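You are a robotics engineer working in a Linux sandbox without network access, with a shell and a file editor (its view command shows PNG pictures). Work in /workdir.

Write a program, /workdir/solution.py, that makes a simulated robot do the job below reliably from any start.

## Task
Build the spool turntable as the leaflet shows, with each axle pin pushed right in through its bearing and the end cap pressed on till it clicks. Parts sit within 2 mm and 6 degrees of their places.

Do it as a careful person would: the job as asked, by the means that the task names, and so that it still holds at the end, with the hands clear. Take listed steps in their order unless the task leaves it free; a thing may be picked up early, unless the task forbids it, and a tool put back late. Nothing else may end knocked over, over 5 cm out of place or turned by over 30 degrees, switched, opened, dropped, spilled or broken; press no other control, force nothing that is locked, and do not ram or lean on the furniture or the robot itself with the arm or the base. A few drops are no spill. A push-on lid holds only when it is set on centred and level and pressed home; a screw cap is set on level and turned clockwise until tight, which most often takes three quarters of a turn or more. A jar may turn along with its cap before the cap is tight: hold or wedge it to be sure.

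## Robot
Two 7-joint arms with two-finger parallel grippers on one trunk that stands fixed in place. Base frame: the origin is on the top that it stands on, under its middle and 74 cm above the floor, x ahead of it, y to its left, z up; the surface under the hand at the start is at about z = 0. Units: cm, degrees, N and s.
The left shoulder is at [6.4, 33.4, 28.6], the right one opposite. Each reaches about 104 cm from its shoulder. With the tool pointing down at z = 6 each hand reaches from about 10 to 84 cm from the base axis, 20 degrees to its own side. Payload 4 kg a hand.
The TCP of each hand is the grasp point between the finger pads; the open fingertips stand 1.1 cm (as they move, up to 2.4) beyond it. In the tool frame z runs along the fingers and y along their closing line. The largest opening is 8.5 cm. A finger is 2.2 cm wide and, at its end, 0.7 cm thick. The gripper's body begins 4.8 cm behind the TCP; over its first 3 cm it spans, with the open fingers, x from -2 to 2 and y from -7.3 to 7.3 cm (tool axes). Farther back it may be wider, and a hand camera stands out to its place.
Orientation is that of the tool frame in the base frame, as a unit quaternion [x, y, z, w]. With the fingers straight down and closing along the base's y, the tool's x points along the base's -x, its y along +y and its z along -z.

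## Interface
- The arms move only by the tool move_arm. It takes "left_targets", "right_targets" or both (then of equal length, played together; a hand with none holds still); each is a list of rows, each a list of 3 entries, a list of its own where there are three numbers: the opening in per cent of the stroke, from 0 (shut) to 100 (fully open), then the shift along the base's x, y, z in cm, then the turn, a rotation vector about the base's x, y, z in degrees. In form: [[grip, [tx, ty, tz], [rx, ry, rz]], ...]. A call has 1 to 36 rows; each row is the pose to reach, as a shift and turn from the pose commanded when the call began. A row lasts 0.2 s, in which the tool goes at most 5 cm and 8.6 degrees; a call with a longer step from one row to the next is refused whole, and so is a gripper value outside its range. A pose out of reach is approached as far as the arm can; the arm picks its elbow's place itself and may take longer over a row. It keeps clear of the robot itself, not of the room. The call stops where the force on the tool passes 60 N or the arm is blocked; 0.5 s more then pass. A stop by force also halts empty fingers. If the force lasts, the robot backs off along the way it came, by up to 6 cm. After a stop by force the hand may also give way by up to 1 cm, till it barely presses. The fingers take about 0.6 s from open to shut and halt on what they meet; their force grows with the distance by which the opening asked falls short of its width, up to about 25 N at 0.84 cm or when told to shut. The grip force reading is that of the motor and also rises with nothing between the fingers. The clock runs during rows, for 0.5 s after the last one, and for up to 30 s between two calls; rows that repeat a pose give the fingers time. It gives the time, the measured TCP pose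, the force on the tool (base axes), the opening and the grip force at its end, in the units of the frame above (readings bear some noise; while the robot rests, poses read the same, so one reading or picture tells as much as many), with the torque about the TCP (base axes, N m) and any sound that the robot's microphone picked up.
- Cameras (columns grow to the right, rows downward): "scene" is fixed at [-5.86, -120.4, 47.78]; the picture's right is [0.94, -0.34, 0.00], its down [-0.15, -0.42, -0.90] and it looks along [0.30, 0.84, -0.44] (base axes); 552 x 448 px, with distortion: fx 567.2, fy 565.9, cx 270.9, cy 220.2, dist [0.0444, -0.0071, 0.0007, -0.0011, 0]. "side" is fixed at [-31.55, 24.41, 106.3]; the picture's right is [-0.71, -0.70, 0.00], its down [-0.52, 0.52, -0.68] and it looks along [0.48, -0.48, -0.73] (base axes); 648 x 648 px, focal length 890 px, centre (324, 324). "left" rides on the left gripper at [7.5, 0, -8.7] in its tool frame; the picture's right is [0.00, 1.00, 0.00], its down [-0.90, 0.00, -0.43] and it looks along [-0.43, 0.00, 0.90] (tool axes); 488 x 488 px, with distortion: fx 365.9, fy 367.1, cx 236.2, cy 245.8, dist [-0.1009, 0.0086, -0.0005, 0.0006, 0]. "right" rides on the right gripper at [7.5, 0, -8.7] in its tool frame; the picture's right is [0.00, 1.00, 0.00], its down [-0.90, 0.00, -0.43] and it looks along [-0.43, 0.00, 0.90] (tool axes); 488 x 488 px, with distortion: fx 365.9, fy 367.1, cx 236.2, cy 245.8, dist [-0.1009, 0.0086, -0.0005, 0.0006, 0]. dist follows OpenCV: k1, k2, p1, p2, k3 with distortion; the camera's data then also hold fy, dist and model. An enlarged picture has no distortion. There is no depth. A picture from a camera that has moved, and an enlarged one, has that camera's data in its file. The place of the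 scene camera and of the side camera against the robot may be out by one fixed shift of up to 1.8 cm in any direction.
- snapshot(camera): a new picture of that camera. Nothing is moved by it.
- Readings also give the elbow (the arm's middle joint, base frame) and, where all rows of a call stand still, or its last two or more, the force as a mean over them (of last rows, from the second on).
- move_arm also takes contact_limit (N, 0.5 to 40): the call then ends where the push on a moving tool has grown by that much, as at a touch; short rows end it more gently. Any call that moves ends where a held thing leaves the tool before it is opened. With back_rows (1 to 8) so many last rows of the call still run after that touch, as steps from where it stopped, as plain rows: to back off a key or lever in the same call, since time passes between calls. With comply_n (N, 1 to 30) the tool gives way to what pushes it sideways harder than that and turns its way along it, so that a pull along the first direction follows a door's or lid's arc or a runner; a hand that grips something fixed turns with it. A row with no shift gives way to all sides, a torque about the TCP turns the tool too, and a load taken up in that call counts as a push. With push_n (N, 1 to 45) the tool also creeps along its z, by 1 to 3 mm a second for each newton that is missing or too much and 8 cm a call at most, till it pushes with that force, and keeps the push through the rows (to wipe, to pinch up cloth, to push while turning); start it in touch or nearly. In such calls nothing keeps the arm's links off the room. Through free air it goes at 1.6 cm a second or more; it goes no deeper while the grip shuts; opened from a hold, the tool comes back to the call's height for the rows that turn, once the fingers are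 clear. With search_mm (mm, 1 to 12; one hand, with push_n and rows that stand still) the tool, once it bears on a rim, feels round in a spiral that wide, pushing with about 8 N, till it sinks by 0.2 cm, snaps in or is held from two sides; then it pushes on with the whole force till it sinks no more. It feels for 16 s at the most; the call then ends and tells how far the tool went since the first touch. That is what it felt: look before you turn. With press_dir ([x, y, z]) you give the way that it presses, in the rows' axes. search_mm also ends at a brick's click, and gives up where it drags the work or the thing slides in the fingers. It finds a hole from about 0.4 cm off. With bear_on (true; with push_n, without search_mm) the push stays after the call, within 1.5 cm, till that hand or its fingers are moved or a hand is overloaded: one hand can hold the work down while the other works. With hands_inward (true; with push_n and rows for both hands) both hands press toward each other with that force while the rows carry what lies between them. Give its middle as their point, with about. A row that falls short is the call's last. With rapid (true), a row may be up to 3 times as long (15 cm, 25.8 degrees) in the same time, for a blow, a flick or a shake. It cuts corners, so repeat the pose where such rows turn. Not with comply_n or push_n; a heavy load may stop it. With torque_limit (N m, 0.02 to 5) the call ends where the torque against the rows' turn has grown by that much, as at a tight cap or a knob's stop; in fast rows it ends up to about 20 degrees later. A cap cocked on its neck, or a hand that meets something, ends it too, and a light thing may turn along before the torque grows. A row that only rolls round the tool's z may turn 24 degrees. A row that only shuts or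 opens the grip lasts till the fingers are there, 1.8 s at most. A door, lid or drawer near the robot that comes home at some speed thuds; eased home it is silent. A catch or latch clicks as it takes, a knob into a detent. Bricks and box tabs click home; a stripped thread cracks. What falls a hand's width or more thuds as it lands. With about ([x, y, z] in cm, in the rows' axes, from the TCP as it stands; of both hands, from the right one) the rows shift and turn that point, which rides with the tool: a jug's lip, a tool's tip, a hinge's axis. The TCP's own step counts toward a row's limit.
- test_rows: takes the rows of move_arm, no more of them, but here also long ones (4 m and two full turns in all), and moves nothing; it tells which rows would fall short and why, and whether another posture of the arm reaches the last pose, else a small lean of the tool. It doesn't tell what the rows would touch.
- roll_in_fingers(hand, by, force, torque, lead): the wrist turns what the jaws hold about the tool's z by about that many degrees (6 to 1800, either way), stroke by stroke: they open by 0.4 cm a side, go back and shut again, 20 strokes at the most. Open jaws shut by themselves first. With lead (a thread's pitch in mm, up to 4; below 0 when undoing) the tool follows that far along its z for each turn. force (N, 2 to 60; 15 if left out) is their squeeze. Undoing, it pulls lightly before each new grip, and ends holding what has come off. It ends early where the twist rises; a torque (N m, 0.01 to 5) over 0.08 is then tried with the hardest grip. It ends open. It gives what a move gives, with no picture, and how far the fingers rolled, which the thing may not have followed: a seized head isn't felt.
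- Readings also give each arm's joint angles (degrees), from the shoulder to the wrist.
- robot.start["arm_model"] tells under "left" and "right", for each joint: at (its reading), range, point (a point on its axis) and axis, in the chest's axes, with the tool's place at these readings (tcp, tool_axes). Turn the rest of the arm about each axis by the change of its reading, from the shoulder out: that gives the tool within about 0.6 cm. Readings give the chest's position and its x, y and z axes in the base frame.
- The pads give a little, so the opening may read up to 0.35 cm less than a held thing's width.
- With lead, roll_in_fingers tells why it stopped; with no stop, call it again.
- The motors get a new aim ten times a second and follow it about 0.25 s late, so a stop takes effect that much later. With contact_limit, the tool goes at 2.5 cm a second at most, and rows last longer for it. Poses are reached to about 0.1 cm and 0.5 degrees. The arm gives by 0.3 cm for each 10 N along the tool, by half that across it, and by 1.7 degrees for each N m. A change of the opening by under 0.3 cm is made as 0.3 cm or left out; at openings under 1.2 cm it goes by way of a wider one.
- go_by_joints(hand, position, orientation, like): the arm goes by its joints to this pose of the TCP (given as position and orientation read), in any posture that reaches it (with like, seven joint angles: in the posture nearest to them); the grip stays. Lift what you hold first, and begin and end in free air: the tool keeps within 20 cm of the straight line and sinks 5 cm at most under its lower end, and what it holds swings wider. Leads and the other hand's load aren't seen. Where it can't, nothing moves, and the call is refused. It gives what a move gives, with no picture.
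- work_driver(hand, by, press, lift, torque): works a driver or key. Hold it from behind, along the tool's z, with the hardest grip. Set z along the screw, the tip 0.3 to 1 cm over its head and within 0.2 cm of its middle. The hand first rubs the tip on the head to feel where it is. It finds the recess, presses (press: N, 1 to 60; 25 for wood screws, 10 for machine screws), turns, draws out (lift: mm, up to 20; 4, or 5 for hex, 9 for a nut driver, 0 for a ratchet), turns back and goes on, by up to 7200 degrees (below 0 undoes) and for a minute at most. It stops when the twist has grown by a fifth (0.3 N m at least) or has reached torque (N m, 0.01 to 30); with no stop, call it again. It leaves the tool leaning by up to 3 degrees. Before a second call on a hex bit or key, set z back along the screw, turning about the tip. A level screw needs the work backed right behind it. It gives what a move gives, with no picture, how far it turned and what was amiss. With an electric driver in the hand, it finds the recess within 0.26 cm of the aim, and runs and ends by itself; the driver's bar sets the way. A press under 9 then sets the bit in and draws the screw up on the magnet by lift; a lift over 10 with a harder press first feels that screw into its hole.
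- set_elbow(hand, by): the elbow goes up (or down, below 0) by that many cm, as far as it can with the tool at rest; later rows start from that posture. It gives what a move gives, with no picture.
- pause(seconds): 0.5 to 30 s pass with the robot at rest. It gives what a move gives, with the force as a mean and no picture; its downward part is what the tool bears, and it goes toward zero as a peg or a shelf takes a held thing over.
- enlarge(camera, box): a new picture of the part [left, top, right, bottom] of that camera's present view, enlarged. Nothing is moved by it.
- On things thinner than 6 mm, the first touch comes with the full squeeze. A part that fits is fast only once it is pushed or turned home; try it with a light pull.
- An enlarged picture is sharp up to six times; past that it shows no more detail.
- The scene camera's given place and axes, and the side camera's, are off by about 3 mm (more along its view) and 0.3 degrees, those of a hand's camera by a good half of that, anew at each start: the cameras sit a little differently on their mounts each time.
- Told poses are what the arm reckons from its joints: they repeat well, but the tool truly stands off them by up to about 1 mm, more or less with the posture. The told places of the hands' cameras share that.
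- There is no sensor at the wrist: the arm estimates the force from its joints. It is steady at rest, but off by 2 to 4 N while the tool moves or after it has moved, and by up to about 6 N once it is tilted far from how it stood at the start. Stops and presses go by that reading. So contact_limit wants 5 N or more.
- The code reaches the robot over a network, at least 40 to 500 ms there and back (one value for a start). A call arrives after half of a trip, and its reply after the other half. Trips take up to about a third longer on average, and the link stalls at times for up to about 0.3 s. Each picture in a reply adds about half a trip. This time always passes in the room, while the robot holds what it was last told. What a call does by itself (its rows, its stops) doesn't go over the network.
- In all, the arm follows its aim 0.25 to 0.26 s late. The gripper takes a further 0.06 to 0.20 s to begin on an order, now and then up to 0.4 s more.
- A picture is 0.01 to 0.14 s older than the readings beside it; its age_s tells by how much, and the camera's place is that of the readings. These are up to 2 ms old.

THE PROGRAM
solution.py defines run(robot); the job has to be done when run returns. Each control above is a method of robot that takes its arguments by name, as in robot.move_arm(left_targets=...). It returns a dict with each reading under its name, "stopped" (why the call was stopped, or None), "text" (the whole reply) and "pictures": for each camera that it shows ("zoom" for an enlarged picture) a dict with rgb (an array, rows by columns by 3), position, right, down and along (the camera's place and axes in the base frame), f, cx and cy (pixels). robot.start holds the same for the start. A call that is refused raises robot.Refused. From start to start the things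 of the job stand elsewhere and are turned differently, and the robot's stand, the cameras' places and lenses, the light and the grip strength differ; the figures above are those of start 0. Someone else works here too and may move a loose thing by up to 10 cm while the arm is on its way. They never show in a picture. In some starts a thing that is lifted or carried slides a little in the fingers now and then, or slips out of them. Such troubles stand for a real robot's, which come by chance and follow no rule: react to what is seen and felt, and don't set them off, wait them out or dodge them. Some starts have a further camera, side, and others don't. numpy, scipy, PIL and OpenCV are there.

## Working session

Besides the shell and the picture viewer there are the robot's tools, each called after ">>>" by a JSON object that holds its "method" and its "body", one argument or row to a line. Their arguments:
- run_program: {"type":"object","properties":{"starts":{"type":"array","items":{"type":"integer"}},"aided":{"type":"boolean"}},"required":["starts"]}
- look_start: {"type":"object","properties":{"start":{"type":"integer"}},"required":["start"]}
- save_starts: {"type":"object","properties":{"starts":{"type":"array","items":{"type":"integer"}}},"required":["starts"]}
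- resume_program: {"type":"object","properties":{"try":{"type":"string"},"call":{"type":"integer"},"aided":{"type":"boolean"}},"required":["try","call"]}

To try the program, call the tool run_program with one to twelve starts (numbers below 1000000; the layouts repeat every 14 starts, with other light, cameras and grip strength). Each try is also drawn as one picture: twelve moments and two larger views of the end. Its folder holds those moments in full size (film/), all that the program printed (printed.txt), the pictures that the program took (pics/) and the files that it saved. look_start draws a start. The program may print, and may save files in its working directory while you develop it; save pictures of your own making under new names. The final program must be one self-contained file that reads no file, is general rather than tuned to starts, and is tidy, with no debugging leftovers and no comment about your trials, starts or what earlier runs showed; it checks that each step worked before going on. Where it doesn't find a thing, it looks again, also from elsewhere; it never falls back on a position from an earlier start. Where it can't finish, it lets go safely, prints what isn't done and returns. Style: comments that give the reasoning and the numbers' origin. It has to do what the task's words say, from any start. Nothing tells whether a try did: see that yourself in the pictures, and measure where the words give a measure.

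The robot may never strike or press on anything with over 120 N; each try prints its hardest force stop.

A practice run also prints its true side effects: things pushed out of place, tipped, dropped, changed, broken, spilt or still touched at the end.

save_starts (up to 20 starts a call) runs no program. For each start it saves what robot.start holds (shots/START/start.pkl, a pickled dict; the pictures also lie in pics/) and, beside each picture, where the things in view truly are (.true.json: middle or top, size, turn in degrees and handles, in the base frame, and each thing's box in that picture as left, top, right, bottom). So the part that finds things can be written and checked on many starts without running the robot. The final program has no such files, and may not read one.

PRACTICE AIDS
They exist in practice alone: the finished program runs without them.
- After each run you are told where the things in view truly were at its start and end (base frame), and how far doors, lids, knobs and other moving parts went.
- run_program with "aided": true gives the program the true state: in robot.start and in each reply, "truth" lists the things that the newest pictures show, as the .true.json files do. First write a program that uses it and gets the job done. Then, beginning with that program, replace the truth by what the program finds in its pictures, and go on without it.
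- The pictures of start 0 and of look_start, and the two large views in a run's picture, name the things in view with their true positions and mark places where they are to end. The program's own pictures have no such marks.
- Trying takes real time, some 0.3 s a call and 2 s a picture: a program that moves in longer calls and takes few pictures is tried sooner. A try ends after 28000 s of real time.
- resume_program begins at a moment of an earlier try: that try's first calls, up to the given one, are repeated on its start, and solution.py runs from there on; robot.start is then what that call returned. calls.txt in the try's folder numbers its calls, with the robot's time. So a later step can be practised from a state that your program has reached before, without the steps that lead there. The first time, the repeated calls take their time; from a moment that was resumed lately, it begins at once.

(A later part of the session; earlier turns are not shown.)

```bash
cd /workdir && sed -n 471,900p solution.py
```

```text
CELL = 0.25
GRID = np.stack(np.meshgrid(np.arange(-25, 62, CELL), np.arange(-105, 55, CELL), indexing='ij'), -1)


def cell_of(points):
    index = np.rint((np.asarray(points)[..., :2] - GRID[0, 0]) / CELL).astype(int)
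    return np.clip(index[..., 0], 0, GRID.shape[0] - 1), np.clip(index[..., 1], 0, GRID.shape[1] - 1)


def ring_kernel(inner, outer):
    steps = np.arange(-int(outer / CELL), int(outer / CELL) + 1) * CELL
    radius = np.hypot(*np.meshgrid(steps, steps))
    return ((radius >= inner) & (radius <= outer)).astype(np.uint8)


def grown(mask, distance):
    return cv2.dilate(mask.astype(np.uint8), ring_kernel(0, distance)) > 0


def footprints(bodies):
    """The cells over which these (solid, pose) pairs lie."""
    mask = np.zeros(GRID.shape[:2], np.uint8)
    for solid, frame in bodies:
        cells = np.column_stack(cell_of(apply(frame, solid.corners))[::-1]).astype(np.int32)
        cv2.fillConvexPoly(mask, cv2.convexHull(cells), 1)
    return mask > 0


class TopView:
    """Counts for each cell of the table how many pictures showed it, and in which colour."""

    def __init__(self):
        self.seen = np.zeros(GRID.shape[:2], np.float32)
        self.votes = {name: self.seen.copy() for name in ('table', 'grey', 'green', 'red', 'orange', 'steel')}

    def add(self, picture, table_blueness, in_the_way):
        """Count in a picture, except where it shows the hand or the bodies `in_the_way`."""
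        # Half a cm up is about the middle of the parts, so that they keep their place from all sides.
        points = np.dstack([GRID, np.full(GRID.shape[:2], 0.5)])
        pixels = picture.project(points)
        steep = norm(GRID - picture.eye[:2], axis=2) < 2 * picture.eye[2]
        covered = picture.covered_by(picture.hand + in_the_way).astype(np.float32)
        seen = picture.shows(pixels) & steep & (sample(covered, pixels) == 0)
        colours = {name: picture.colour(name) for name in ('green', 'red', 'orange')}
        # White paper that is over-exposed has no colour to tell it by.
        plain = (np.maximum.reduce(list(colours.values())) < 0.3) & (picture.rgb.max(2) < 245)
        # Grey things are about 0.24 less blue than the table under any light.
        offset = picture.blueness() - table_blueness
        colours['table'] = plain & (abs(offset) < 0.125)
        colours['grey'] = plain & (offset < -0.125) & (offset > -0.5)
        colours['steel'] = picture.glints()
        self.seen += seen
        for name, image in colours.items():
            self.votes[name] += seen * sample(image.astype(np.float32), pixels)

    def share(self, name):
        return self.votes[name] / np.maximum(self.seen, 1)

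    def blobs(self, share, smallest, largest, ground=False):
        """The points of each patch of that area (cm2) that has table, or known `ground`, around it,
        the clearest first. That leaves out the leaflets' drawings and bits of other equipment."""
        labels, _ = ndimage.label(share > 0.45)
        areas = np.bincount(labels.ravel()) * CELL ** 2
        found = []
        for label in np.flatnonzero((areas >= smallest) & (areas <= largest)):
            patch = labels == label
            around = grown(patch, 1.75) & ~grown(patch, 0.75) & (self.seen > 0)
            clear = np.maximum(self.share('table'), ground)[around].mean() if around.any() else 0
            if clear > 0.55:
                found.append((clear * share[patch].mean(), GRID[patch]))
        return [points for _, points in sorted(found, key=lambda entry: -entry[0])]

    def disc(self, name, radius, ground):
        """The middle of the best disc of that colour and size with table or known `ground` around it, or None."""
        def mean(share, kernel):
            def spread(image):
                return cv2.filter2D(image, -1, kernel / kernel.sum(), borderType=cv2.BORDER_CONSTANT)
            seen = spread(np.minimum(self.seen, 1))
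            return np.where(seen > 0.4, spread(share * (self.seen > 0)) / np.maximum(seen, 0.4), 0)
        inside = mean(self.share(name), ring_kernel(radius - 2.5, radius - 0.25))
        outside = mean(np.maximum(self.share('table'), ground), ring_kernel(radius + 0.25, radius + 1.5))
        best = np.unravel_index((inside + outside).argmax(), inside.shape)
        return GRID[best] if inside[best] > 0.7 and outside[best] > 0.55 else None

    def rack(self, ground):
        """The pose of the bearing rack, a grey strip of 18.5 x 3 cm beside the known `ground`, or None.
        Its x points to the flat bearing, which shows most red."""
        for points in self.blobs((self.share('grey') + self.share('red')) * ~ground, 35, 90, ground):
            centre, sides, angle = cv2.minAreaRect(points.astype(np.float32))
            if 16.5 < max(sides) < 22 and min(sides) < 5.5:
                along = heading(angle if sides[0] > sides[1] else angle + 90)
                offsets = (points - centre) @ along[:2]
                redness = self.share('red')[cell_of(points)]
                sign = 1 if redness[offsets > 6].sum() > redness[offsets < -6].sum() else -1
                return pose([*centre, 0], turn(Z, azimuth(sign * along)))
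        return None

    def obstacles(self, explained):
        """Where the table is, and how high things may be where no picture showed it. The `explained`
        cells hold known things."""
        # Only what hangs together with the table counts as free: the leaflets have table-blue drawings.
        labels, _ = ndimage.label((self.votes['table'] > 0.6) | explained)
        free = labels == 1 + np.bincount(labels.ravel(), minlength=2)[1:].argmax()
        # Wide unknown areas are the leaflets or what lies past the table. A leaflet is 27 cm high
        # and leans away at 58 degrees, so count up from the last free cell on the robot's side.
        kernel = np.ones((int(8 / CELL) + 1, int(24 / CELL) + 1), np.uint8)
        wide = grown(cv2.morphologyEx((~free).astype(np.uint8), cv2.MORPH_OPEN, kernel), 3.0) & ~free
        rows = np.arange(len(free))[:, None]
        last_free = np.maximum.accumulate(np.where(free, rows, -1), axis=0)
        slope = np.where(last_free < 0, 0, np.minimum(1.7 * CELL * (rows - last_free - 0.5), 27))
        # The other equipment on the table is up to 8 cm high. Thin lines are edges and scratches.
        small = cv2.morphologyEx((~free & ~wide).astype(np.uint8), cv2.MORPH_OPEN, ring_kernel(0, 1.25))
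        return ~wide, np.where(wide, slope, 8.0 * small).astype(np.float32)


# ----------------------------------------------------------------------------------------------
# One arm: what it can reach, and its moves and pictures.
# ----------------------------------------------------------------------------------------------

class Setback(Exception):
    """Something didn't go as planned. The step is tried again from what is seen then."""


class Failure(Exception):
    """The job cannot be finished."""


# From arm_model: shoulder to elbow, elbow to wrist, and wrist to TCP.
UPPER_ARM, FOREARM, WRIST = 42.1, 31.4, 30.95


class Arm:
    """The latest readings of an arm, and what it holds."""

    def __init__(self, robot, name):
        self.robot, self.name = robot, name
        first_joint = robot.start['arm_model'][name]['point'][0]
        self.shoulder = np.array(robot.start['chest position']) + [*first_joint[:2], 0]
        self.lens = robot.start['pictures'][name]
        self.mounts = []
        self.table_blueness = None
        self.load, self.grasp = None, None       # the part in the fingers, and its pose in the tool frame
        self.taken_from, self.mishaps = None, 0  # where that part lay, and how often placing it has failed
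        self.grip = 100.0
        self.shunned = []                        # tool poses at which something has failed
        self.rested = True
        self.read(robot.start)

    def read(self, reply):
        self.tool = pose(reply[self.name + '_position'],
                         Rotation.from_quat(reply[self.name + '_orientation']).as_matrix())
        self.width = reply[self.name + '_width']
        self.force = np.array(reply[self.name + '_contact_force'])
        self.joints = np.array(reply[self.name + '_joint angles'])
        if self.load:
            self.load.pose = self.tool @ self.grasp
        return reply

    # ---- Reach

    def strain(self, tools):
        """For an array of tool poses: 0 where the arm is at ease with its elbow up, more near a limit,
        and infinite past it. The limits are those of the joints, less a margin. The upper arm also
        has to lean toward the wrist: if it passes the vertical, joint 1 can run round to its end."""
        pointing = tools[..., :3, 2]
        wrist = tools[..., :3, 3] - WRIST * pointing - self.shoulder
        span = norm(wrist, axis=-1, keepdims=True)
        outward = wrist / span
        upward = Z - outward * outward[..., 2:]
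        upward /= norm(upward, axis=-1, keepdims=True)
        along = (span ** 2 + FOREARM ** 2 - UPPER_ARM ** 2) / (2 * span)
        forearm = (along * outward - np.sqrt(np.maximum(FOREARM ** 2 - along ** 2, 0)) * upward) / FOREARM
        hinge = np.cross(forearm, pointing)
        bend = np.degrees(np.arctan2(norm(hinge, axis=-1), (forearm * pointing).sum(-1)))
        spin = np.degrees(np.arctan2((hinge * tools[..., :3, 0]).sum(-1), -(hinge * tools[..., :3, 1]).sum(-1)))
        # Joint 5 turns the hinge of the wrist out of the level when the tool leans sideways.
        twist = np.degrees(np.arccos(np.clip((hinge * np.cross(upward, outward)).sum(-1)
                                             / np.maximum(norm(hinge, axis=-1), 1e-6), -1, 1)))
        elbow_out = ((wrist - FOREARM * forearm) * wrist)[..., :2].sum(-1) / norm(wrist[..., :2], axis=-1)
        # Each entry is the room left to a limit, over the width of the zone in which it is felt.
        room = np.stack([(span[..., 0] - 25.2) / 2, (72.3 - span[..., 0]) / 3,              # joint 4
                         (elbow_out - 2) / 5,                                               # joint 2
                         (bend - 15) / 12, (112 - bend) / 8,                                # joint 6
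                         (163 - abs(spin)) / 20,                                            # joint 7
                         (80 - twist) / 25,                                                 # joint 5
                         (150 - abs(azimuth(wrist))) / 10,                                  # joint 1
                         (110 + np.sign(self.shoulder[1]) * azimuth(wrist)) / 30])          # not behind the trunk
        return np.where((room > 0).all(0), 0.3 * (np.maximum(1 - room, 0) ** 2).sum(0), np.inf)

    def coordinates(self, tool):
        """Numbers in which a straight line is an easy motion for the joints: the wrist's distance and
        bearing from the shoulder, the TCP's height, the tool's lean (two angles) and its spin."""
        wrist = place_of(tool) - WRIST * tool[:3, 2] - self.shoulder
        local = turn(Z, -azimuth(wrist)) @ tool[:3, :3]
        lean = unit(np.cross(-Z, local[:, 2])) * angle_between(-Z, local[:, 2])
        spin = azimuth((turn(unit(lean), -norm(lean)) @ local)[:, 0])
        return np.array([np.hypot(*wrist[:2]), azimuth(wrist), tool[2, 3], lean[0], lean[1], spin])

    def tool_at(self, coordinates):
        distance, bearing, height, *lean, spin = coordinates
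        lean = np.array([*lean, 0])
        rotation = turn(Z, bearing) @ turn(unit(lean), norm(lean)) @ tool_rotation(180 + spin)
        position = self.shoulder + distance * heading(bearing) + WRIST * rotation[:, 2]
        return pose([*position[:2], height], rotation)

    def swing(self, start, end):
        """Poses along a straight line in those coordinates, at most 3 cm and 7 degrees apart. That
        stays under the 5 cm and 8.6 degrees of a row."""
        probes = [self.tool_at(start + (end - start) * k) for k in np.linspace(0, 1, 9)]
        count = 8 * max(max(norm(place_of(b) - place_of(a)) / 3, norm(rotation_vector(b[:3, :3] @ a[:3, :3].T)) / 7)
                        for a, b in zip(probes, probes[1:]))
        return [self.tool_at(start + (end - start) * k) for k in np.linspace(0, 1, int(count) + 2)[1:]]

    # ---- Moves

    def rows(self, path):
        """Rows count from the commanded pose. Counting them from the measured one instead takes
        out whatever error the last move left."""
        rows, last = [], np.zeros(3)
        for goal in path:
            vector = rotation_vector(goal[:3, :3] @ self.tool[:3, :3].T)
            # Past half a turn, keep going the same way round.
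            last = min(vector, vector - 360 * unit(vector), key=lambda option: norm(option - last))
            rows.append([float(self.grip), (place_of(goal) - place_of(self.tool)).tolist(), last.tolist()])
        return rows

    def would_reach(self, path, then):
        """The robot's own test, which also knows where the arm would meet the rest of the robot."""
        every = len(path) // 30 + 1          # a call has 36 rows at most
        try:
            reply = self.robot.test_rows(**{self.name + '_targets': self.rows([*path[::-every][::-1], *then])})
        except self.robot.Refused:
            return False
        return not reply.get(self.name + ' hand would fall short')

    def command(self, path, **options):
        self.rested = False
        try:
            return self.read(self.robot.move_arm(**{self.name + '_targets': self.rows(path)}, **options))
        except self.robot.Refused as reason:
            raise Setback(f'a move was refused ({reason})')

    def follow(self, path):
        """Move along a path, and check that the hand got there."""
        # 24 rows keep a call's whole turn under 180 degrees.
        for first in range(0, len(path), 24):
            reply = self.command(path[first:first + 24])
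            if reply['stopped']:
                raise Setback(f'the {self.name} arm stopped: {reply["stopped"]}')
            if norm(place_of(self.tool) - place_of(path[first:first + 24][-1])) > 1.0:
                raise Setback(f'the {self.name} arm fell short')

    def go(self, goal, step=2.0):
        self.follow(straight(self.tool, goal, step))

    def is_at(self, goal, distance, angle):
        return (norm(place_of(goal) - place_of(self.tool)) <= distance
                and norm(rotation_vector(goal[:3, :3] @ self.tool[:3, :3].T)) <= angle)

    def settle(self, goal):
        """Correct an error of place above half a mm, which is about the least that the joints resolve."""
        for _ in range(2):
            if not self.is_at(goal, 0.05, 1.0):
                self.go(goal, 1.0)

    def feel(self, goal, step=0.3):
        """Go slowly, and stop at a touch of 7 N, as the force reading wanders by up to 4 N in motion.
        Returns how far short of the goal the hand is."""
        step = max(step, norm(place_of(goal) - place_of(self.tool)) / 34)
        reply = self.command(straight(self.tool, goal, step), contact_limit=7.0)
        return norm(place_of(goal) - place_of(self.tool)) if reply['stopped'] else 0.0

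    def open_to(self, width):
        self.grip = float(np.clip(100 * width / OPEN, 0, 100))
        self.command([self.tool] * 2)

    def raise_elbow(self):
        """The elbow drifts sideways in long moves, and that uses up the range of the wrist."""
        with suppress(self.robot.Refused):
            self.read(self.robot.set_elbow(hand=self.name, by=20))

    def is_contorted(self):
        """`strain` takes it that joints 2 and 6 bend forward, and that joints 3 and 5 are not turned over."""
        return min(self.joints[[1, 5]]) < 0 or max(abs(self.joints[[2, 4]])) > 100

    def change_posture(self, goal):
        """Go by the joints, into the posture with the upper arm about upright and the forearm level.
        Joints 1 and 7 then give bearing and spin; the two arms count them opposite ways round."""
        bearing, spin = (-np.sign(self.shoulder[1]) * self.coordinates(goal)[[1, 5]]).tolist()
        with suppress(self.robot.Refused):
            self.read(self.robot.go_by_joints(hand=self.name, position=place_of(goal).tolist(),
                                              orientation=Rotation.from_matrix(goal[:3, :3]).as_quat().tolist(),
                                              like=[bearing, 10, 0, 90, 0, 50, spin]))

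    def has_dropped(self):
        """The opening can read up to 0.35 cm less than the width of what is held."""
        return self.load is not None and self.width < held_width(self.load.kind, self.grasp) - 0.45

    def wait(self, seconds):
        self.read(self.robot.pause(seconds=seconds))
        self.rested = True

    # ---- Pictures

    @property
    def mount(self):
        return np.median(self.mounts, axis=0) if self.mounts else CAMERA_PLACE

    @property
    def eye(self):
        return apply(self.tool, self.mount)

    def look(self, points=None, border=0.5):
        """A picture of those points and `border` cm around them, or else of the whole view."""
        if not self.rested:
            self.wait(0.5)           # a picture is a little older than the readings that go with it
        size = self.lens['rgb'].shape[0] - 1
        low, side = np.zeros(2), size
        if points is not None:
            local = (apply(inverse(self.tool), points) - self.mount) @ CAMERA_AXES.T
            depth = np.maximum(local[:, 2:], 3.0)
            slopes = np.clip(local[:, :2] / depth, -1, 1)
            slopes *= 1 + self.lens.get('dist', [0])[0] * (slopes ** 2).sum(1, keepdims=True)
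            pixels = np.clip(self.lens['f'] * slopes + [self.lens['cx'], self.lens['cy']], 0, size)
            extent = np.ptp(pixels, axis=0).max() + 2 * border * self.lens['f'] / depth.mean()
            side = int(np.clip(extent, size / 6, size))          # past six times a picture shows no more detail
            low = np.clip((pixels.min(0) + pixels.max(0) - side) / 2, 0, size - side)
        left, top = int(low[0]), int(low[1])
        reply = self.robot.enlarge(camera=self.name, box=[left, top, left + side, top + side])
        return Picture(reply['pictures']['zoom'], self.tool, self.width, self.mount)


# ----------------------------------------------------------------------------------------------
# Planning: which hand takes a part how, and along which way it travels.
# ----------------------------------------------------------------------------------------------

class Part:
    """What is known about one part of the turntable."""

    def __init__(self, kind, frame=None):
        self.kind, self.seat, self.local = kind, None, frame
        self.found = frame is not None           # if not, the pose is where it was last seen
        self.checked = False                     # seen in its seat since it was last disturbed
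        self.pressed = False                     # felt or heard to be home
        self.dislodged = 0                       # how often it was got out of an awkward spot

    @property
    def pose(self):
        """A part in a seat goes wherever the base goes."""
        return self.seat.origin @ self.local if self.seat else self.local

    @pose.setter
    def pose(self, frame):
        self.local = inverse(self.seat.origin) @ frame if self.seat else frame

    def set_seat(self, seat):
        frame, self.seat = self.pose, seat
        self.pose, self.checked, self.pressed = frame, False, False

    def bodies(self):
        return [(solid, self.pose) for solid in SHAPES[self.kind] if solid.faces is not None and self.found]


class Seat:
    """Where a part belongs, and the `way_out` from there to where it is just free of its neighbours.
    Both are given in the frame of `holder`, the turntable base, or with none in the robot's frame."""

    def __init__(self, kind, name, frame, way_out, holder=None):
        self.kind, self.name, self.holder = kind, name, holder
        self.local, self.local_way_out = frame, np.array(way_out, float)

    @property
    def origin(self):
        return self.holder.pose if self.holder else pose()

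    @property
    def pose(self):
        return self.origin @ self.local

    @property
    def way_out(self):
        return self.origin[:3, :3] @ self.local_way_out


def misfit(part, seat):
    """How far a part is from a seat: along its way out, across that (cm), and in angle."""
    offset, way = place_of(part.pose) - place_of(seat.pose), unit(seat.way_out)
    angle = angle_between(part.pose[:3, 2], seat.pose[:3, 2])
    return offset @ way, norm(np.cross(offset, way)), min(angle, 180 - angle) if part.kind == 'bearing' else angle


def is_in(part, seat):
    """The task's 2 mm and 6 degrees, plus the error of measuring. A pin holds once its tip is in the bearing."""
    along, across, angle = misfit(part, seat)
    return -0.4 < along < (1.2 if part.kind == 'pin' else 0.3) and across < 0.3 and angle < 10


def leaflet_steps(base):
    """The leaflet's steps 2 to 6, each a list of seats. Each way out ends 4 mm clear."""
    def at_fork(fork, radius):
        # z points to the post, and a flat of the pin's hexagon head lies on top, as the leaflet draws it.
        return pose(rotation=turn(Z, 120 * fork)) @ pose([radius, 0, AXLE_HEIGHT], np.array([Y, -Z, -X]).T)

    def on_post(kind, name, height, underside):
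        return [Seat(kind, name, pose(height * Z), (POST_TOP + 0.4 + underside - height) * Z, base)]

    # A bearing (radius 1.1, 0.7 thick) lies on the post's shoulder, and the platter on the three in the forks.
    return [[Seat('bearing', f'bearing {k + 1} in its fork', at_fork(k, FORK_RADIUS), 2.3 * Z, base)
             for k in range(3)],
            [Seat('pin', f'axle pin {k + 1}', at_fork(k, FORK_OUTSIDE), (PIN_SHANK + 0.4) * heading(120 * k), base)
             for k in range(3)],
            on_post('bearing', 'the bearing on the post', SHOULDER_TOP + 0.35, 0.35),
            on_post('platter', 'the platter', AXLE_HEIGHT + 1.1, 0.0),
            on_post('cap', 'the end cap', POST_TOP - 0.1, CAP_HEIGHT / 2)]


class Room:
    """All that a hand has to keep clear of."""

    def __init__(self, arms):
        feet = [pose(arm.shoulder * [1, 1, 0]) for arm in arms]
        self.robot = [(solid, pose()) for solid in TRUNK] + [(COLUMN, foot) for foot in feet]
        self.guards = [(COLUMN_GUARD, foot) for foot in feet]
        self.rack, self.parts = [], []
        self.heights = np.full(GRID.shape[:2], 28.0)       # until the table has been seen
        self.table = np.zeros(GRID.shape[:2], bool)

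    def bodies(self, without=()):
        return self.rack + [body for part in self.parts if part not in without for body in part.bodies()]
```

```bash
cd /workdir && sed -n 901,1330p solution.py
```

```text
    def clearance(self, without=()):
        """For each cell of the table, the distance to the nearest thing."""
        standing = [self.robot[0], *self.robot[len(TRUNK):], *self.bodies(without)]
        return ndimage.distance_transform_edt(self.table & (self.heights == 0) & ~footprints(standing)) * CELL

    def is_clear(self, tools, width, margin, without=(), load=None):
        """Whether a hand at these poses keeps that margin. It grows behind the fingertips, where an
        error of angle counts for more. `load` gives the points of a held part in the tool frame."""
        def sweeps_free(local, guards):
            points = (local @ tools[:, :3, :3].transpose(0, 2, 1) + tools[:, None, :3, 3]).reshape(-1, 3)
            margins = (margin + np.zeros(len(tools)))[:, None] + 0.05 * np.clip(-local[:, 2], 0, 14)
            return self.is_free(points, margins.ravel(), without, guards)

        tools = np.asarray(tools)
        hand = hand_points(round(min(width, OPEN), 1))
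        return sweeps_free(hand, self.guards) and (load is None or sweeps_free(load, ()))

    def is_free(self, points, margins, without=(), guards=()):
        """Whether each point keeps its margin from the charted obstacles and from all known bodies."""
        if (points[:, 2] - margins < self.heights[cell_of(points)]).any() or (points[:, 0] + margins > WALL).any():
            return False
        low, high = points.min(0) - margins.max(), points.max(0) + margins.max()
        for solid, frame in chain(guards, self.robot, self.bodies(without)):
            corners = apply(frame, solid.corners)
            if (corners.max(0) > low).all() and (corners.min(0) < high).all():
                near = np.maximum(corners.min(0) - points, points - corners.max(0)).max(1) < margins
                if (solid.distance(apply(inverse(frame), points[near])) < margins[near]).any():
                    return False
        return True


# For each kind: the width in the fingers, where along its axis it is held, and how far below that
# point the pads may reach, best first (what is there above rack, disc or table, less about 1.5 mm).
GRIPS = {'bearing': (2.2, 0.0, (0.9, 0.55, 0.24, 0.12)),
         'pin': (1.6, 0.0, (0.55, 0.45)),
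         'cap': (2.2, 0.0, (0.55, 0.9)),
         'platter': (5.2, 1.3, (0.7,)),          # by its hub
         'base': (0.8, 5.0, (1.1,))}             # by its post
LENGTHS = {'pin': PIN_HEAD + PIN_SHANK, 'bearing': 0.7, 'cap': CAP_HEIGHT}
SPARE = 1.2          # how much wider than the part the fingers open
LET_GO = 0.6         # the same on letting go, where there is less room
BACK_OFF = 5.0       # from this far behind a grasp the part is in view past the fingertips
MOST_LEAN = 57.0     # a hand that leans more comes too near the table with its wrist
TRAVEL_HEIGHT = 10.0          # the fingers then pass over the post, wherever someone has put the base
BASE_LIFT = 0.7               # the base is carried just over the rack's plate
PARK_DISTANCE, PARK_HEIGHT = 39.0, 33.0          # clear of the leaflets, with the arm at ease
SPINS = np.array([pose(rotation=turn(Z, angle)) for angle in np.arange(0, 360, 7.5)])
TILTS = np.array([pose(rotation=turn(Y, angle)) for angle in np.arange(0, 360, 7.5)])
FLIP = pose(rotation=turn(X, 180))


def lean_of(tools):
    return np.degrees(np.arccos(np.clip(-tools[..., 2, 2], -1, 1)))


def backed_off(tools, distance=BACK_OFF):
    return tools @ pose(-distance * Z)


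def retreat(tool):
    return [tool, backed_off(tool, 2), backed_off(tool)]


def raised(tools, shift):
    return pose(shift) @ tools


def awkwardness(arm, tools, *passing):
    """The cost of working at these poses, which is infinite if they or those passed on the way are out
    of reach. A lean of 30 degrees is the unit of cost. Poses near one that has failed cost more."""
    lean = lean_of(tools)
    cost = np.where(lean < MOST_LEAN, (lean / 30) ** 2, np.inf) + arm.strain(tools)
    for failed in arm.shunned:
        alike = (tools[..., :3, :3] * failed[:3, :3]).sum((-2, -1)) > 1 + 2 * np.cos(np.radians(20))
        cost += 1.5 * (alike & (norm(tools[..., :3, 3] - place_of(failed), axis=-1) < 2.5))
    return cost + sum(np.where(np.isfinite(arm.strain(other)), 0, np.inf) for other in passing)


def is_lengthwise(grasp):
    """Whether the jaws close along the part's axis."""
    return abs(grasp[1, 2]) > 0.7


def held_width(kind, grasp):
    return LENGTHS[kind] if is_lengthwise(grasp) else GRIPS[kind][0]


def grasps(part):
    """Ways to take a part, as (family, cost, tool pose). Those of a family differ by a spin about the
    part's axis. The jaws close across that axis, but a small part in a tight spot can be taken by its ends."""
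    _, along, rooms = GRIPS[part.kind]
    axis = part.pose[:3, 2]
    across = unit(np.cross(Z, axis)) if abs(axis[2]) < 0.999 else unit(np.cross(axis, X))
    down = -np.sign(axis[2]) * axis if abs(axis[2]) > 0.7 else -Z
    upright = pose(apply(part.pose, along * Z), np.array([np.cross(across, axis), across, axis]).T)
    families = [upright @ SPINS[::2 if abs(axis[2]) > 0.9 else 1] @ tilted for tilted in TILTS]
    if part.kind in LENGTHS:
        middle = (PIN_SHANK - PIN_HEAD) / 2 * Z if part.kind == 'pin' else 0 * Z
        families += [upright @ pose(middle, turn(X, side)) @ tilted[None] for side in (-90, 90) for tilted in TILTS]
    for family, tools in enumerate(families):
        # A sideways lean brings one finger low, which only the bearing's height leaves room for.
        level = abs(tools[:, 2, 1]) < (0.4 if part.kind == 'bearing' else 0.1)
        tools = tools[level & (lean_of(tools) < MOST_LEAN)]
        for tool, (rank, room), centred in product(tools, enumerate(rooms), (False, True)):
            by_ends = family >= len(TILTS)
            facing = min(abs(axis @ tool[:3, :3] @ unit(depth * Z - CAMERA_PLACE)) for depth in (1.5, 1.5 + BACK_OFF))
            if part.kind == 'bearing' and facing < 0.25 and not by_ends:
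                continue                  # the camera would see the seal edge on
            # The part lies as far as it can from the pad's lower side edge and from its tip. One that is
            # to be tipped over may have to be centred, as the other side edge will then be the lower.
            down_x, down_z = unit((down @ tool[:3, :3])[[0, 2]])
            inset = 1.1 if centred else min(1.1, room / max(2 * abs(down_x), 1e-6))
            depth = (room - inset * abs(down_x)) / max(down_z, 1e-6)
            # A flat face holds even if the pads stop 5 mm short of its middle.
            least = -0.55 if by_ends and part.kind != 'pin' else 0.1
            if down_z < 0.5 or centred and (abs(down_x) < 0.5 or depth < least):
                continue
            tip = fingertip(held_width(part.kind, inverse(tool) @ part.pose))
            grasp = tool @ pose([-np.sign(down_x) * (1.1 - inset), 0, depth - tip])
            cost = 0.5 * (rank + centred)
            if by_ends:
                cost += 0.5 if part.kind == 'pin' else 1.5
            elif part.kind == 'pin' and abs(tool[:3, 2] @ axis) > 0.4:
                grasp, cost = shifted(grasp, -axis * PIN_HEAD / 2), cost + 3
            elif part.kind == 'pin':
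                # The pads stay 2.5 mm behind the head's face, so that the head reaches the fork first.
                pad = apply(grasp, box((-1.1, 1.1), [0], (tip, tip - 1.7)))
                grasp = shifted(grasp, -axis * (0.25 + ((pad - place_of(part.pose)) @ axis).max()))
                # Leaning toward the tip lifts the pads' edge off the head.
                cost += (down_x / (0.12 if tool[:3, 2] @ axis > 0 else 0.25)) ** 2
                # With the camera on the tip's side it also sees the base.
                cost += 0.3 if tool[:3, 0] @ axis < 0 else 0
            yield (family, rank, centred), cost, grasp


def placings(arm, seat, grasp):
    """The part's poses that suit a seat (it may spin about its axis), the tool poses, and their cost."""
    frames = seat.pose @ SPINS
    extra = np.zeros(len(SPINS))
    if seat.kind == 'bearing':
        # Either face may lead. In a fork it may also be let go 3.5 mm early, where the pads need that.
        frames, extra = np.vstack([frames, seat.pose @ FLIP @ SPINS]), np.tile(extra, 2)
        if abs(seat.pose[2, 2]) < 0.5:
            frames, extra = np.vstack([frames, raised(frames, 0.35 * Z)]), np.r_[extra, extra + 1.0]
    elif seat.kind == 'pin':
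        extra[np.arange(len(SPINS)) % 8 != 0] = 3.5 if seat.holder else 1.0        # no flat on top
    if not seat.holder and seat.kind in ('pin', 'cap'):
        # Tipping a part over on the table takes a little fall, or the pads would touch first.
        frames, extra = np.vstack([frames, raised(frames, 0.9 * Z)]), np.r_[extra, extra + 3.0]
    tools = frames @ inverse(grasp)
    cost = extra + awkwardness(arm, tools, raised(tools, seat.way_out), raised(tools, seat.way_out + 4 * Z),
                               backed_off(tools))
    return frames, tools, cost


def clear_placings(room, arm, part, seat, grasp):
    """(cost, the part's pose) for the placings at which the hand touches nothing, the best first."""
    frames, tools, cost = placings(arm, seat, grasp)
    width = held_width(part.kind, grasp)
    if seat.holder and is_lengthwise(grasp):
        return
    for index in np.argsort(cost)[:min(20, np.isfinite(cost).sum())]:
        tool = tools[index]
        entry = shifted(tool, seat.way_out)
        way_in = [shifted(entry, 4 * Z), entry, shifted(tool, seat.way_out / 2)]
        if room.is_clear(retreat(tool), width + LET_GO, 0.08, [part]) and room.is_clear(way_in, width, 0.08, [part]):
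            yield cost[index], frames[index]


def placing_cost(room, arm, part, seat, grasp):
    return next(clear_placings(room, arm, part, seat, grasp), [np.inf])[0]


class Plan:
    """A hand takes a part with that grasp and brings it to a seat."""

    def __init__(self, cost, arm, part, seat, grasp):
        self.cost, self.arm, self.part, self.seat = cost, arm, part, seat
        self.grasp = grasp           # the part's pose in the tool frame


def cheapest(plans):
    return min(filter(None, plans), key=lambda plan: plan.cost, default=None)


def plan_transfer(room, arms, part, seat):
    """The best way for one hand to bring a part to a seat, or None."""
    def in_hand(tool):
        return inverse(tool) @ part.pose

    ways = list(grasps(part))
    if not ways:
        return None
    tools = np.array([tool for _, _, tool in ways])
    options = []
    for arm in arms:
        at_seat = {}
        at_parts = awkwardness(arm, tools, backed_off(tools), raised(tools, 7 * Z))
        for (family, cost, tool), at_part in zip(ways, at_parts):
            if np.isfinite(at_part):
                if family not in at_seat:
                    at_seat[family] = placings(arm, seat, in_hand(tool))[2].min()
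                options.append((cost + at_part + at_seat[family], cost + at_part, arm, family, tool))
    options = sorted((option for option in options if np.isfinite(option[0])), key=lambda option: option[0])
    # These costs ignore obstacles, which are slow to test; so test the best options only.
    best, placed = None, {}
    for least, cost, arm, family, tool in options[:500]:
        if best and least > best.cost - 0.05:
            break
        grasp = in_hand(tool)
        passed, width = retreat(tool) + [shifted(tool, 3 * Z)], held_width(part.kind, grasp) + SPARE
        if placed.get((arm, family), True) and room.is_clear(passed, width, 0.06, [part]):
            if (arm, family) not in placed:
                placed[arm, family] = next(clear_placings(room, arm, part, seat, grasp), None)
            if placed[arm, family] and (not best or cost + placed[arm, family][0] < best.cost):
                best = Plan(cost + placed[arm, family][0], arm, part, seat, grasp)
    return best


def carrying(start, end, step=2.0, turn_step=15.0):
    """The base's poses on its way from one place on the table to another."""
    start, end = shifted(start, BASE_LIFT * Z), shifted(end, BASE_LIFT * Z)
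    return np.array([start] + straight(start, end, step, turn_step))


def plan_base_move(room, arms, base, frame):
    """The best way to take the base by its post, with all that is on it, to that pose; or None."""
    carried = [base] + [part for part in room.parts if part.seat]
    frames = carrying(base.pose, frame)
    load = np.vstack([apply(inverse(base.pose) @ part.pose, PART_POINTS[part.kind]) for part in carried])
    points = np.vstack([apply(passed, load) for passed in frames])
    if not room.is_free(points, np.full(len(points), 0.3), carried):
        return None
    holds = np.array([inverse(base.pose) @ tool for _, _, tool in grasps(base)])
    tools = frames @ holds[:, None]
    options = [(cost, arm, path) for arm in arms
               for cost, path in zip(awkwardness(arm, tools, backed_off(tools)).max(1), tools) if np.isfinite(cost)]
    for cost, arm, path in sorted(options, key=lambda option: option[0])[:40]:
        if room.is_clear([*path, *backed_off(path[[0, -1]])], GRIPS['base'][0] + SPARE, 0.3, carried):
            return Plan(cost, arm, base, Seat('base', 'a handier place', frame, BASE_LIFT * Z),
                        inverse(path[0]) @ frames[0])
    return None


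def travel_height(arm):
    """The TCP's height at which the load passes a cm over the post. A bearing that slips out can bounce
    off the base and roll off the table, so it goes round the post, a cm over the other bearings."""
    if not arm.load:
        return TRAVEL_HEIGHT
    hang = arm.tool[2, 3] - apply(arm.load.pose, PART_POINTS[arm.load.kind])[:, 2].min()
    return hang + 3.7 if arm.load.kind == 'bearing' else max(hang + POST_TOP + 1, TRAVEL_HEIGHT)


def routes(room, arm, goal, width):
    """Paths to a pose that keep clear of everything, the shortest first. They go up, across and down,
    and if need be by way of stops at which the hand hangs straight down and has room to spin."""
    without, load, low = [], None, travel_height(arm)
    if arm.load:
        without, load = [arm.load], apply(arm.grasp, PART_POINTS[arm.load.kind])

    def passable(path, margin, load):
        # An arm that starts past a limit has to be let out of it.
        in_reach = np.isfinite(arm.strain(np.array(path)))[0 if np.isfinite(arm.strain(arm.tool)) else 3:].all()
        return in_reach and room.is_clear(path, width, margin, without, load)

    def climb(tool):
        """Straight up, or back along the fingers where something is overhead."""
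        for direction in (Z, tool[:3, 2] / tool[2, 2]):
            path = straight(tool, shifted(tool, direction * max(low - tool[2, 3], 0)), 2.5)
            if passable(path, 0.05, None):
                return path
        return [tool]

    @lru_cache(maxsize=None)
    def leg(a, b):
        path = arm.swing(stops[a], stops[b])
        # The ends may lie close to something; the margin for the arm's lag grows away from them.
        count = np.arange(len(path))
        from_ends = np.minimum(count + 1 if a == 0 else 3, count[::-1] if b == 1 else 3)
        return path if passable(path, np.minimum(0.06 + 0.28 * from_ends, 0.9), load) else None

    up, down = climb(arm.tool), climb(goal)
    ends = np.array([arm.coordinates(up[-1]), arm.coordinates(down[-1])])
    stops = [*ends] + [end + [0, 0, rise, 0, 0, 0] for end in ends for rise in (4, 12)]
    stops += [np.array([distance, bearing + aside, height, 0, 0, spin])
              for distance in (30, PARK_DISTANCE, 50, 60) for bearing in ends[:, 1] for aside in (-25, -10, 0, 10, 25)
              for height in {low, TRAVEL_HEIGHT, 20, PARK_HEIGHT} for spin in ends[:, 5]]
    # 20 degrees of spin count as a cm of way.
    places = np.array([[*place_of(arm.tool_at(stop)), stop[5] / 20] for stop in stops])
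    # Each stop counts as 8 cm of way. A load is kept low, so that it falls only a little if it slips out.
    lengths = norm(places[:, None] - places, axis=2) + 8 + (places[:, 2] if arm.load else 0)
    # Test only the legs of the shortest way, and strike out those that are blocked.
    for _ in range(600):
        before = dijkstra(lengths, indices=0, return_predecessors=True)[1]
        order = [1]
        while order[0] > 0:
            order.insert(0, before[order[0]])
        if order[0] < 0:
            return
        blocked = [stop for stop in order[1:-1] if not leg(stop, stop)]
        lengths[:, blocked] = 0
        if not blocked:
            legs = list(zip(order, order[1:]))
            bad = next((pair for pair in legs if not leg(*pair)), None)
            if not bad:
                # The corners are repeated, or the arm would cut them.
                across = [tool for pair in legs for tool in leg(*pair) + leg(*pair)[-1:]]
                yield up + up[-1:] + across + down[-2::-1] + [goal]
            lengths[bad or max(legs, key=lambda pair: lengths[pair])] = 0


def easiest(room, arms, tools, width, without=()):
    """(arm, tool pose) for those poses that a hand can reach and back away from, the easiest first."""
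    tools = np.array(tools)
    options = []
    for arm in arms:
        way, spin = norm(tools[:, :3, 3] - place_of(arm.tool), axis=1), 1 - tools[:, :3, 0] @ arm.tool[:3, 0]
        costs = awkwardness(arm, tools, backed_off(tools)) + way / 100 + spin / 8
        options += [(cost, arm, tool) for cost, tool in zip(costs, tools) if np.isfinite(cost)]
    for _, arm, tool in sorted(options, key=lambda option: option[0]):
        if room.is_clear(retreat(tool), width, 0.08, [*without, arm.load]):
            yield arm, tool


def in_view(room, tool, target):
    """Whether that point lies in the open part of the hand camera's view, with 3 cm free around it."""
    eye = apply(tool, CAMERA_PLACE)
    across, down, depth = CAMERA_AXES @ (apply(inverse(tool), target) - CAMERA_PLACE)
    # The picture reaches to a slope of 0.66, and the fingers fill its lower part.
    if not (abs(across) < 0.45 * depth and -0.45 * depth < down < 0.1 * depth):
        return False
    shares = np.linspace(0.2, 0.9, 15)
    return room.is_free(target + shares[:, None] * (eye - target), 3 * (1 - shares), room.parts)


def viewpoints(room, arms, target, distance, sights=()):
    """(arm, tool pose) from which that point can be seen from about that far, each along a new line of sight."""
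    rotations = [tool_rotation(yaw, pitch) for yaw in range(0, 360, 15) for pitch in (-15, 0, 15, 30)]
    ahead = CAMERA_PLACE + distance * CAMERA_AXES[2]
    tools = [pose(target - rotation @ ahead, rotation) for rotation in rotations]
    here = [(arm, arm.tool) for arm in arms if 0.7 < norm(apply(arm.tool, CAMERA_PLACE) - target) / distance < 1.4]
    sights = list(sights)
    for source in (here, easiest(room, arms, tools, OPEN)):
        for arm, tool in source:
            sight = target - apply(tool, CAMERA_PLACE)
            if all(angle_between(sight, other) > 25 for other in sights) and in_view(room, tool, target):
                sights.append(sight)
                yield arm, tool


def spare_places(room, arms, part, near):
    """Places on the table, 6 cm apart, with room for the fingers around a part. The first are those
    near that point where both hands work with ease, which is about 48 cm from their shoulders and a
    hand's width (13 cm) from the leaflets and the table's edges."""
    places = GRID[::4, ::4][room.clearance([part])[::4, ::4] > max(RADII[part.kind] + 1.5, 5.0)]
    costs = norm(places - near[:2], axis=1) / 20
    costs += sum(np.minimum(((norm(places - arm.shoulder[:2], axis=1) - 48) / 17) ** 2, 2) for arm in arms)
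    costs += np.maximum(1 - CELL * ndimage.distance_transform_edt(room.table)[cell_of(places)] / 13, 0)
    while np.isfinite(costs).any():
        place = places[costs.argmin()]
        costs[norm(places - place, axis=1) < 6] = np.inf
        yield place


def resting_poses(kind, place):
    """The ways in which a part can lie on the table there; the first are those in which it is laid out."""
    def spun(height, rotation, angles):
        return [pose([*place[:2], height], turn(Z, angle) @ rotation) for angle in angles]

    upright, on_side, upside_down = np.eye(3), np.array([Y, Z, X]).T, FLIP[:3, :3]
    if kind == 'base':
        return spun(0, upright, range(0, 120, 20))
    if kind == 'platter':
        return spun(0, upright, [0])
    if kind == 'bearing':
        return spun(0.35, upright, [0]) + spun(1.1, on_side, range(0, 180, 30))
    if kind == 'cap':
        return (spun(CAP_HEIGHT / 2, upright, [0]) + spun(1.1, on_side, range(0, 360, 45))
                + spun(CAP_HEIGHT / 2, upside_down, [0]))
    # A pin lies on a flat of its head or stands on it. Its origin is 4.5 mm from the middle of what one sees.
    lying = [frame @ pose(0.45 * Z) for frame in spun(0.7, on_side, range(0, 360, 30))]
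    return lying + spun(PIN_HEAD, upright, [0, 30])


def at_rest(kind, frame, floor):
    """A measured pose, made exact if the part about lies in one of those ways on a floor of that height."""
    spins = SPINS[::8] if kind == 'pin' else SPINS
    for resting in resting_poses(kind, place_of(frame)):
        rise = floor + resting[2, 3] - frame[2, 3]
        up = max((resting @ spins)[:, 2, :3] @ frame[:3, :3].T, key=lambda way: way[2])
        if abs(rise) < 0.3 and angle_between(up, Z) < 10:
            righting = turn(unit(np.cross(up, Z)), angle_between(up, Z))
            return pose(place_of(frame) + rise * Z, righting @ frame[:3, :3])
    return frame


# ----------------------------------------------------------------------------------------------
# Keeping track of the parts.
# ----------------------------------------------------------------------------------------------

# Views that together cover the table in front of the leaflets and around the arms' columns: the hand's
# bearing from its shoulder, and its spin. An idle hand is parked at its first view.
SURVEY = {'left': [(45, 30), (-40, -110), (-65, 0)],
          'right': [(-80, 0), (-120, 0), (-50, -40), (-20, -55), (20, 55), (50, 40), (70, 0)]}

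# How much of a part's outline must lie on edges. Bare steel mirrors its surroundings, so it gives least.
SUPPORT = {'base': 0.62, 'bearing': 0.45, 'pin': 0.65, 'platter': 0.6, 'cap': 0.6}


class Scene:
    """The hands, the parts and what is known of their places."""

    def __init__(self, robot):
        self.arms = [Arm(robot, name) for name in ('left', 'right')]
        self.room = Room(self.arms)
        self.base, self.platter, self.cap = Part('base'), Part('platter'), Part('cap')
        self.bearings, self.pins = [Part('bearing') for _ in range(4)], [Part('pin') for _ in range(3)]
        self.room.parts = [self.base, *self.bearings, *self.pins, self.platter, self.cap]
        self.overview, self.explained, self.cramped = None, [], False

    # ---- Getting about

    def route(self, arm, goal, *then):
        """Bring a hand to a pose from which it can go on to the others. Returns False if there is no way."""
        if arm.is_at(goal, 0.15, 1.5):
            return True
        width = max(arm.width, arm.grip * OPEN / 100)
        for attempt, path in enumerate(islice(routes(self.room, arm, goal, width), 4)):
            if attempt == 1:
                arm.raise_elbow()
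```

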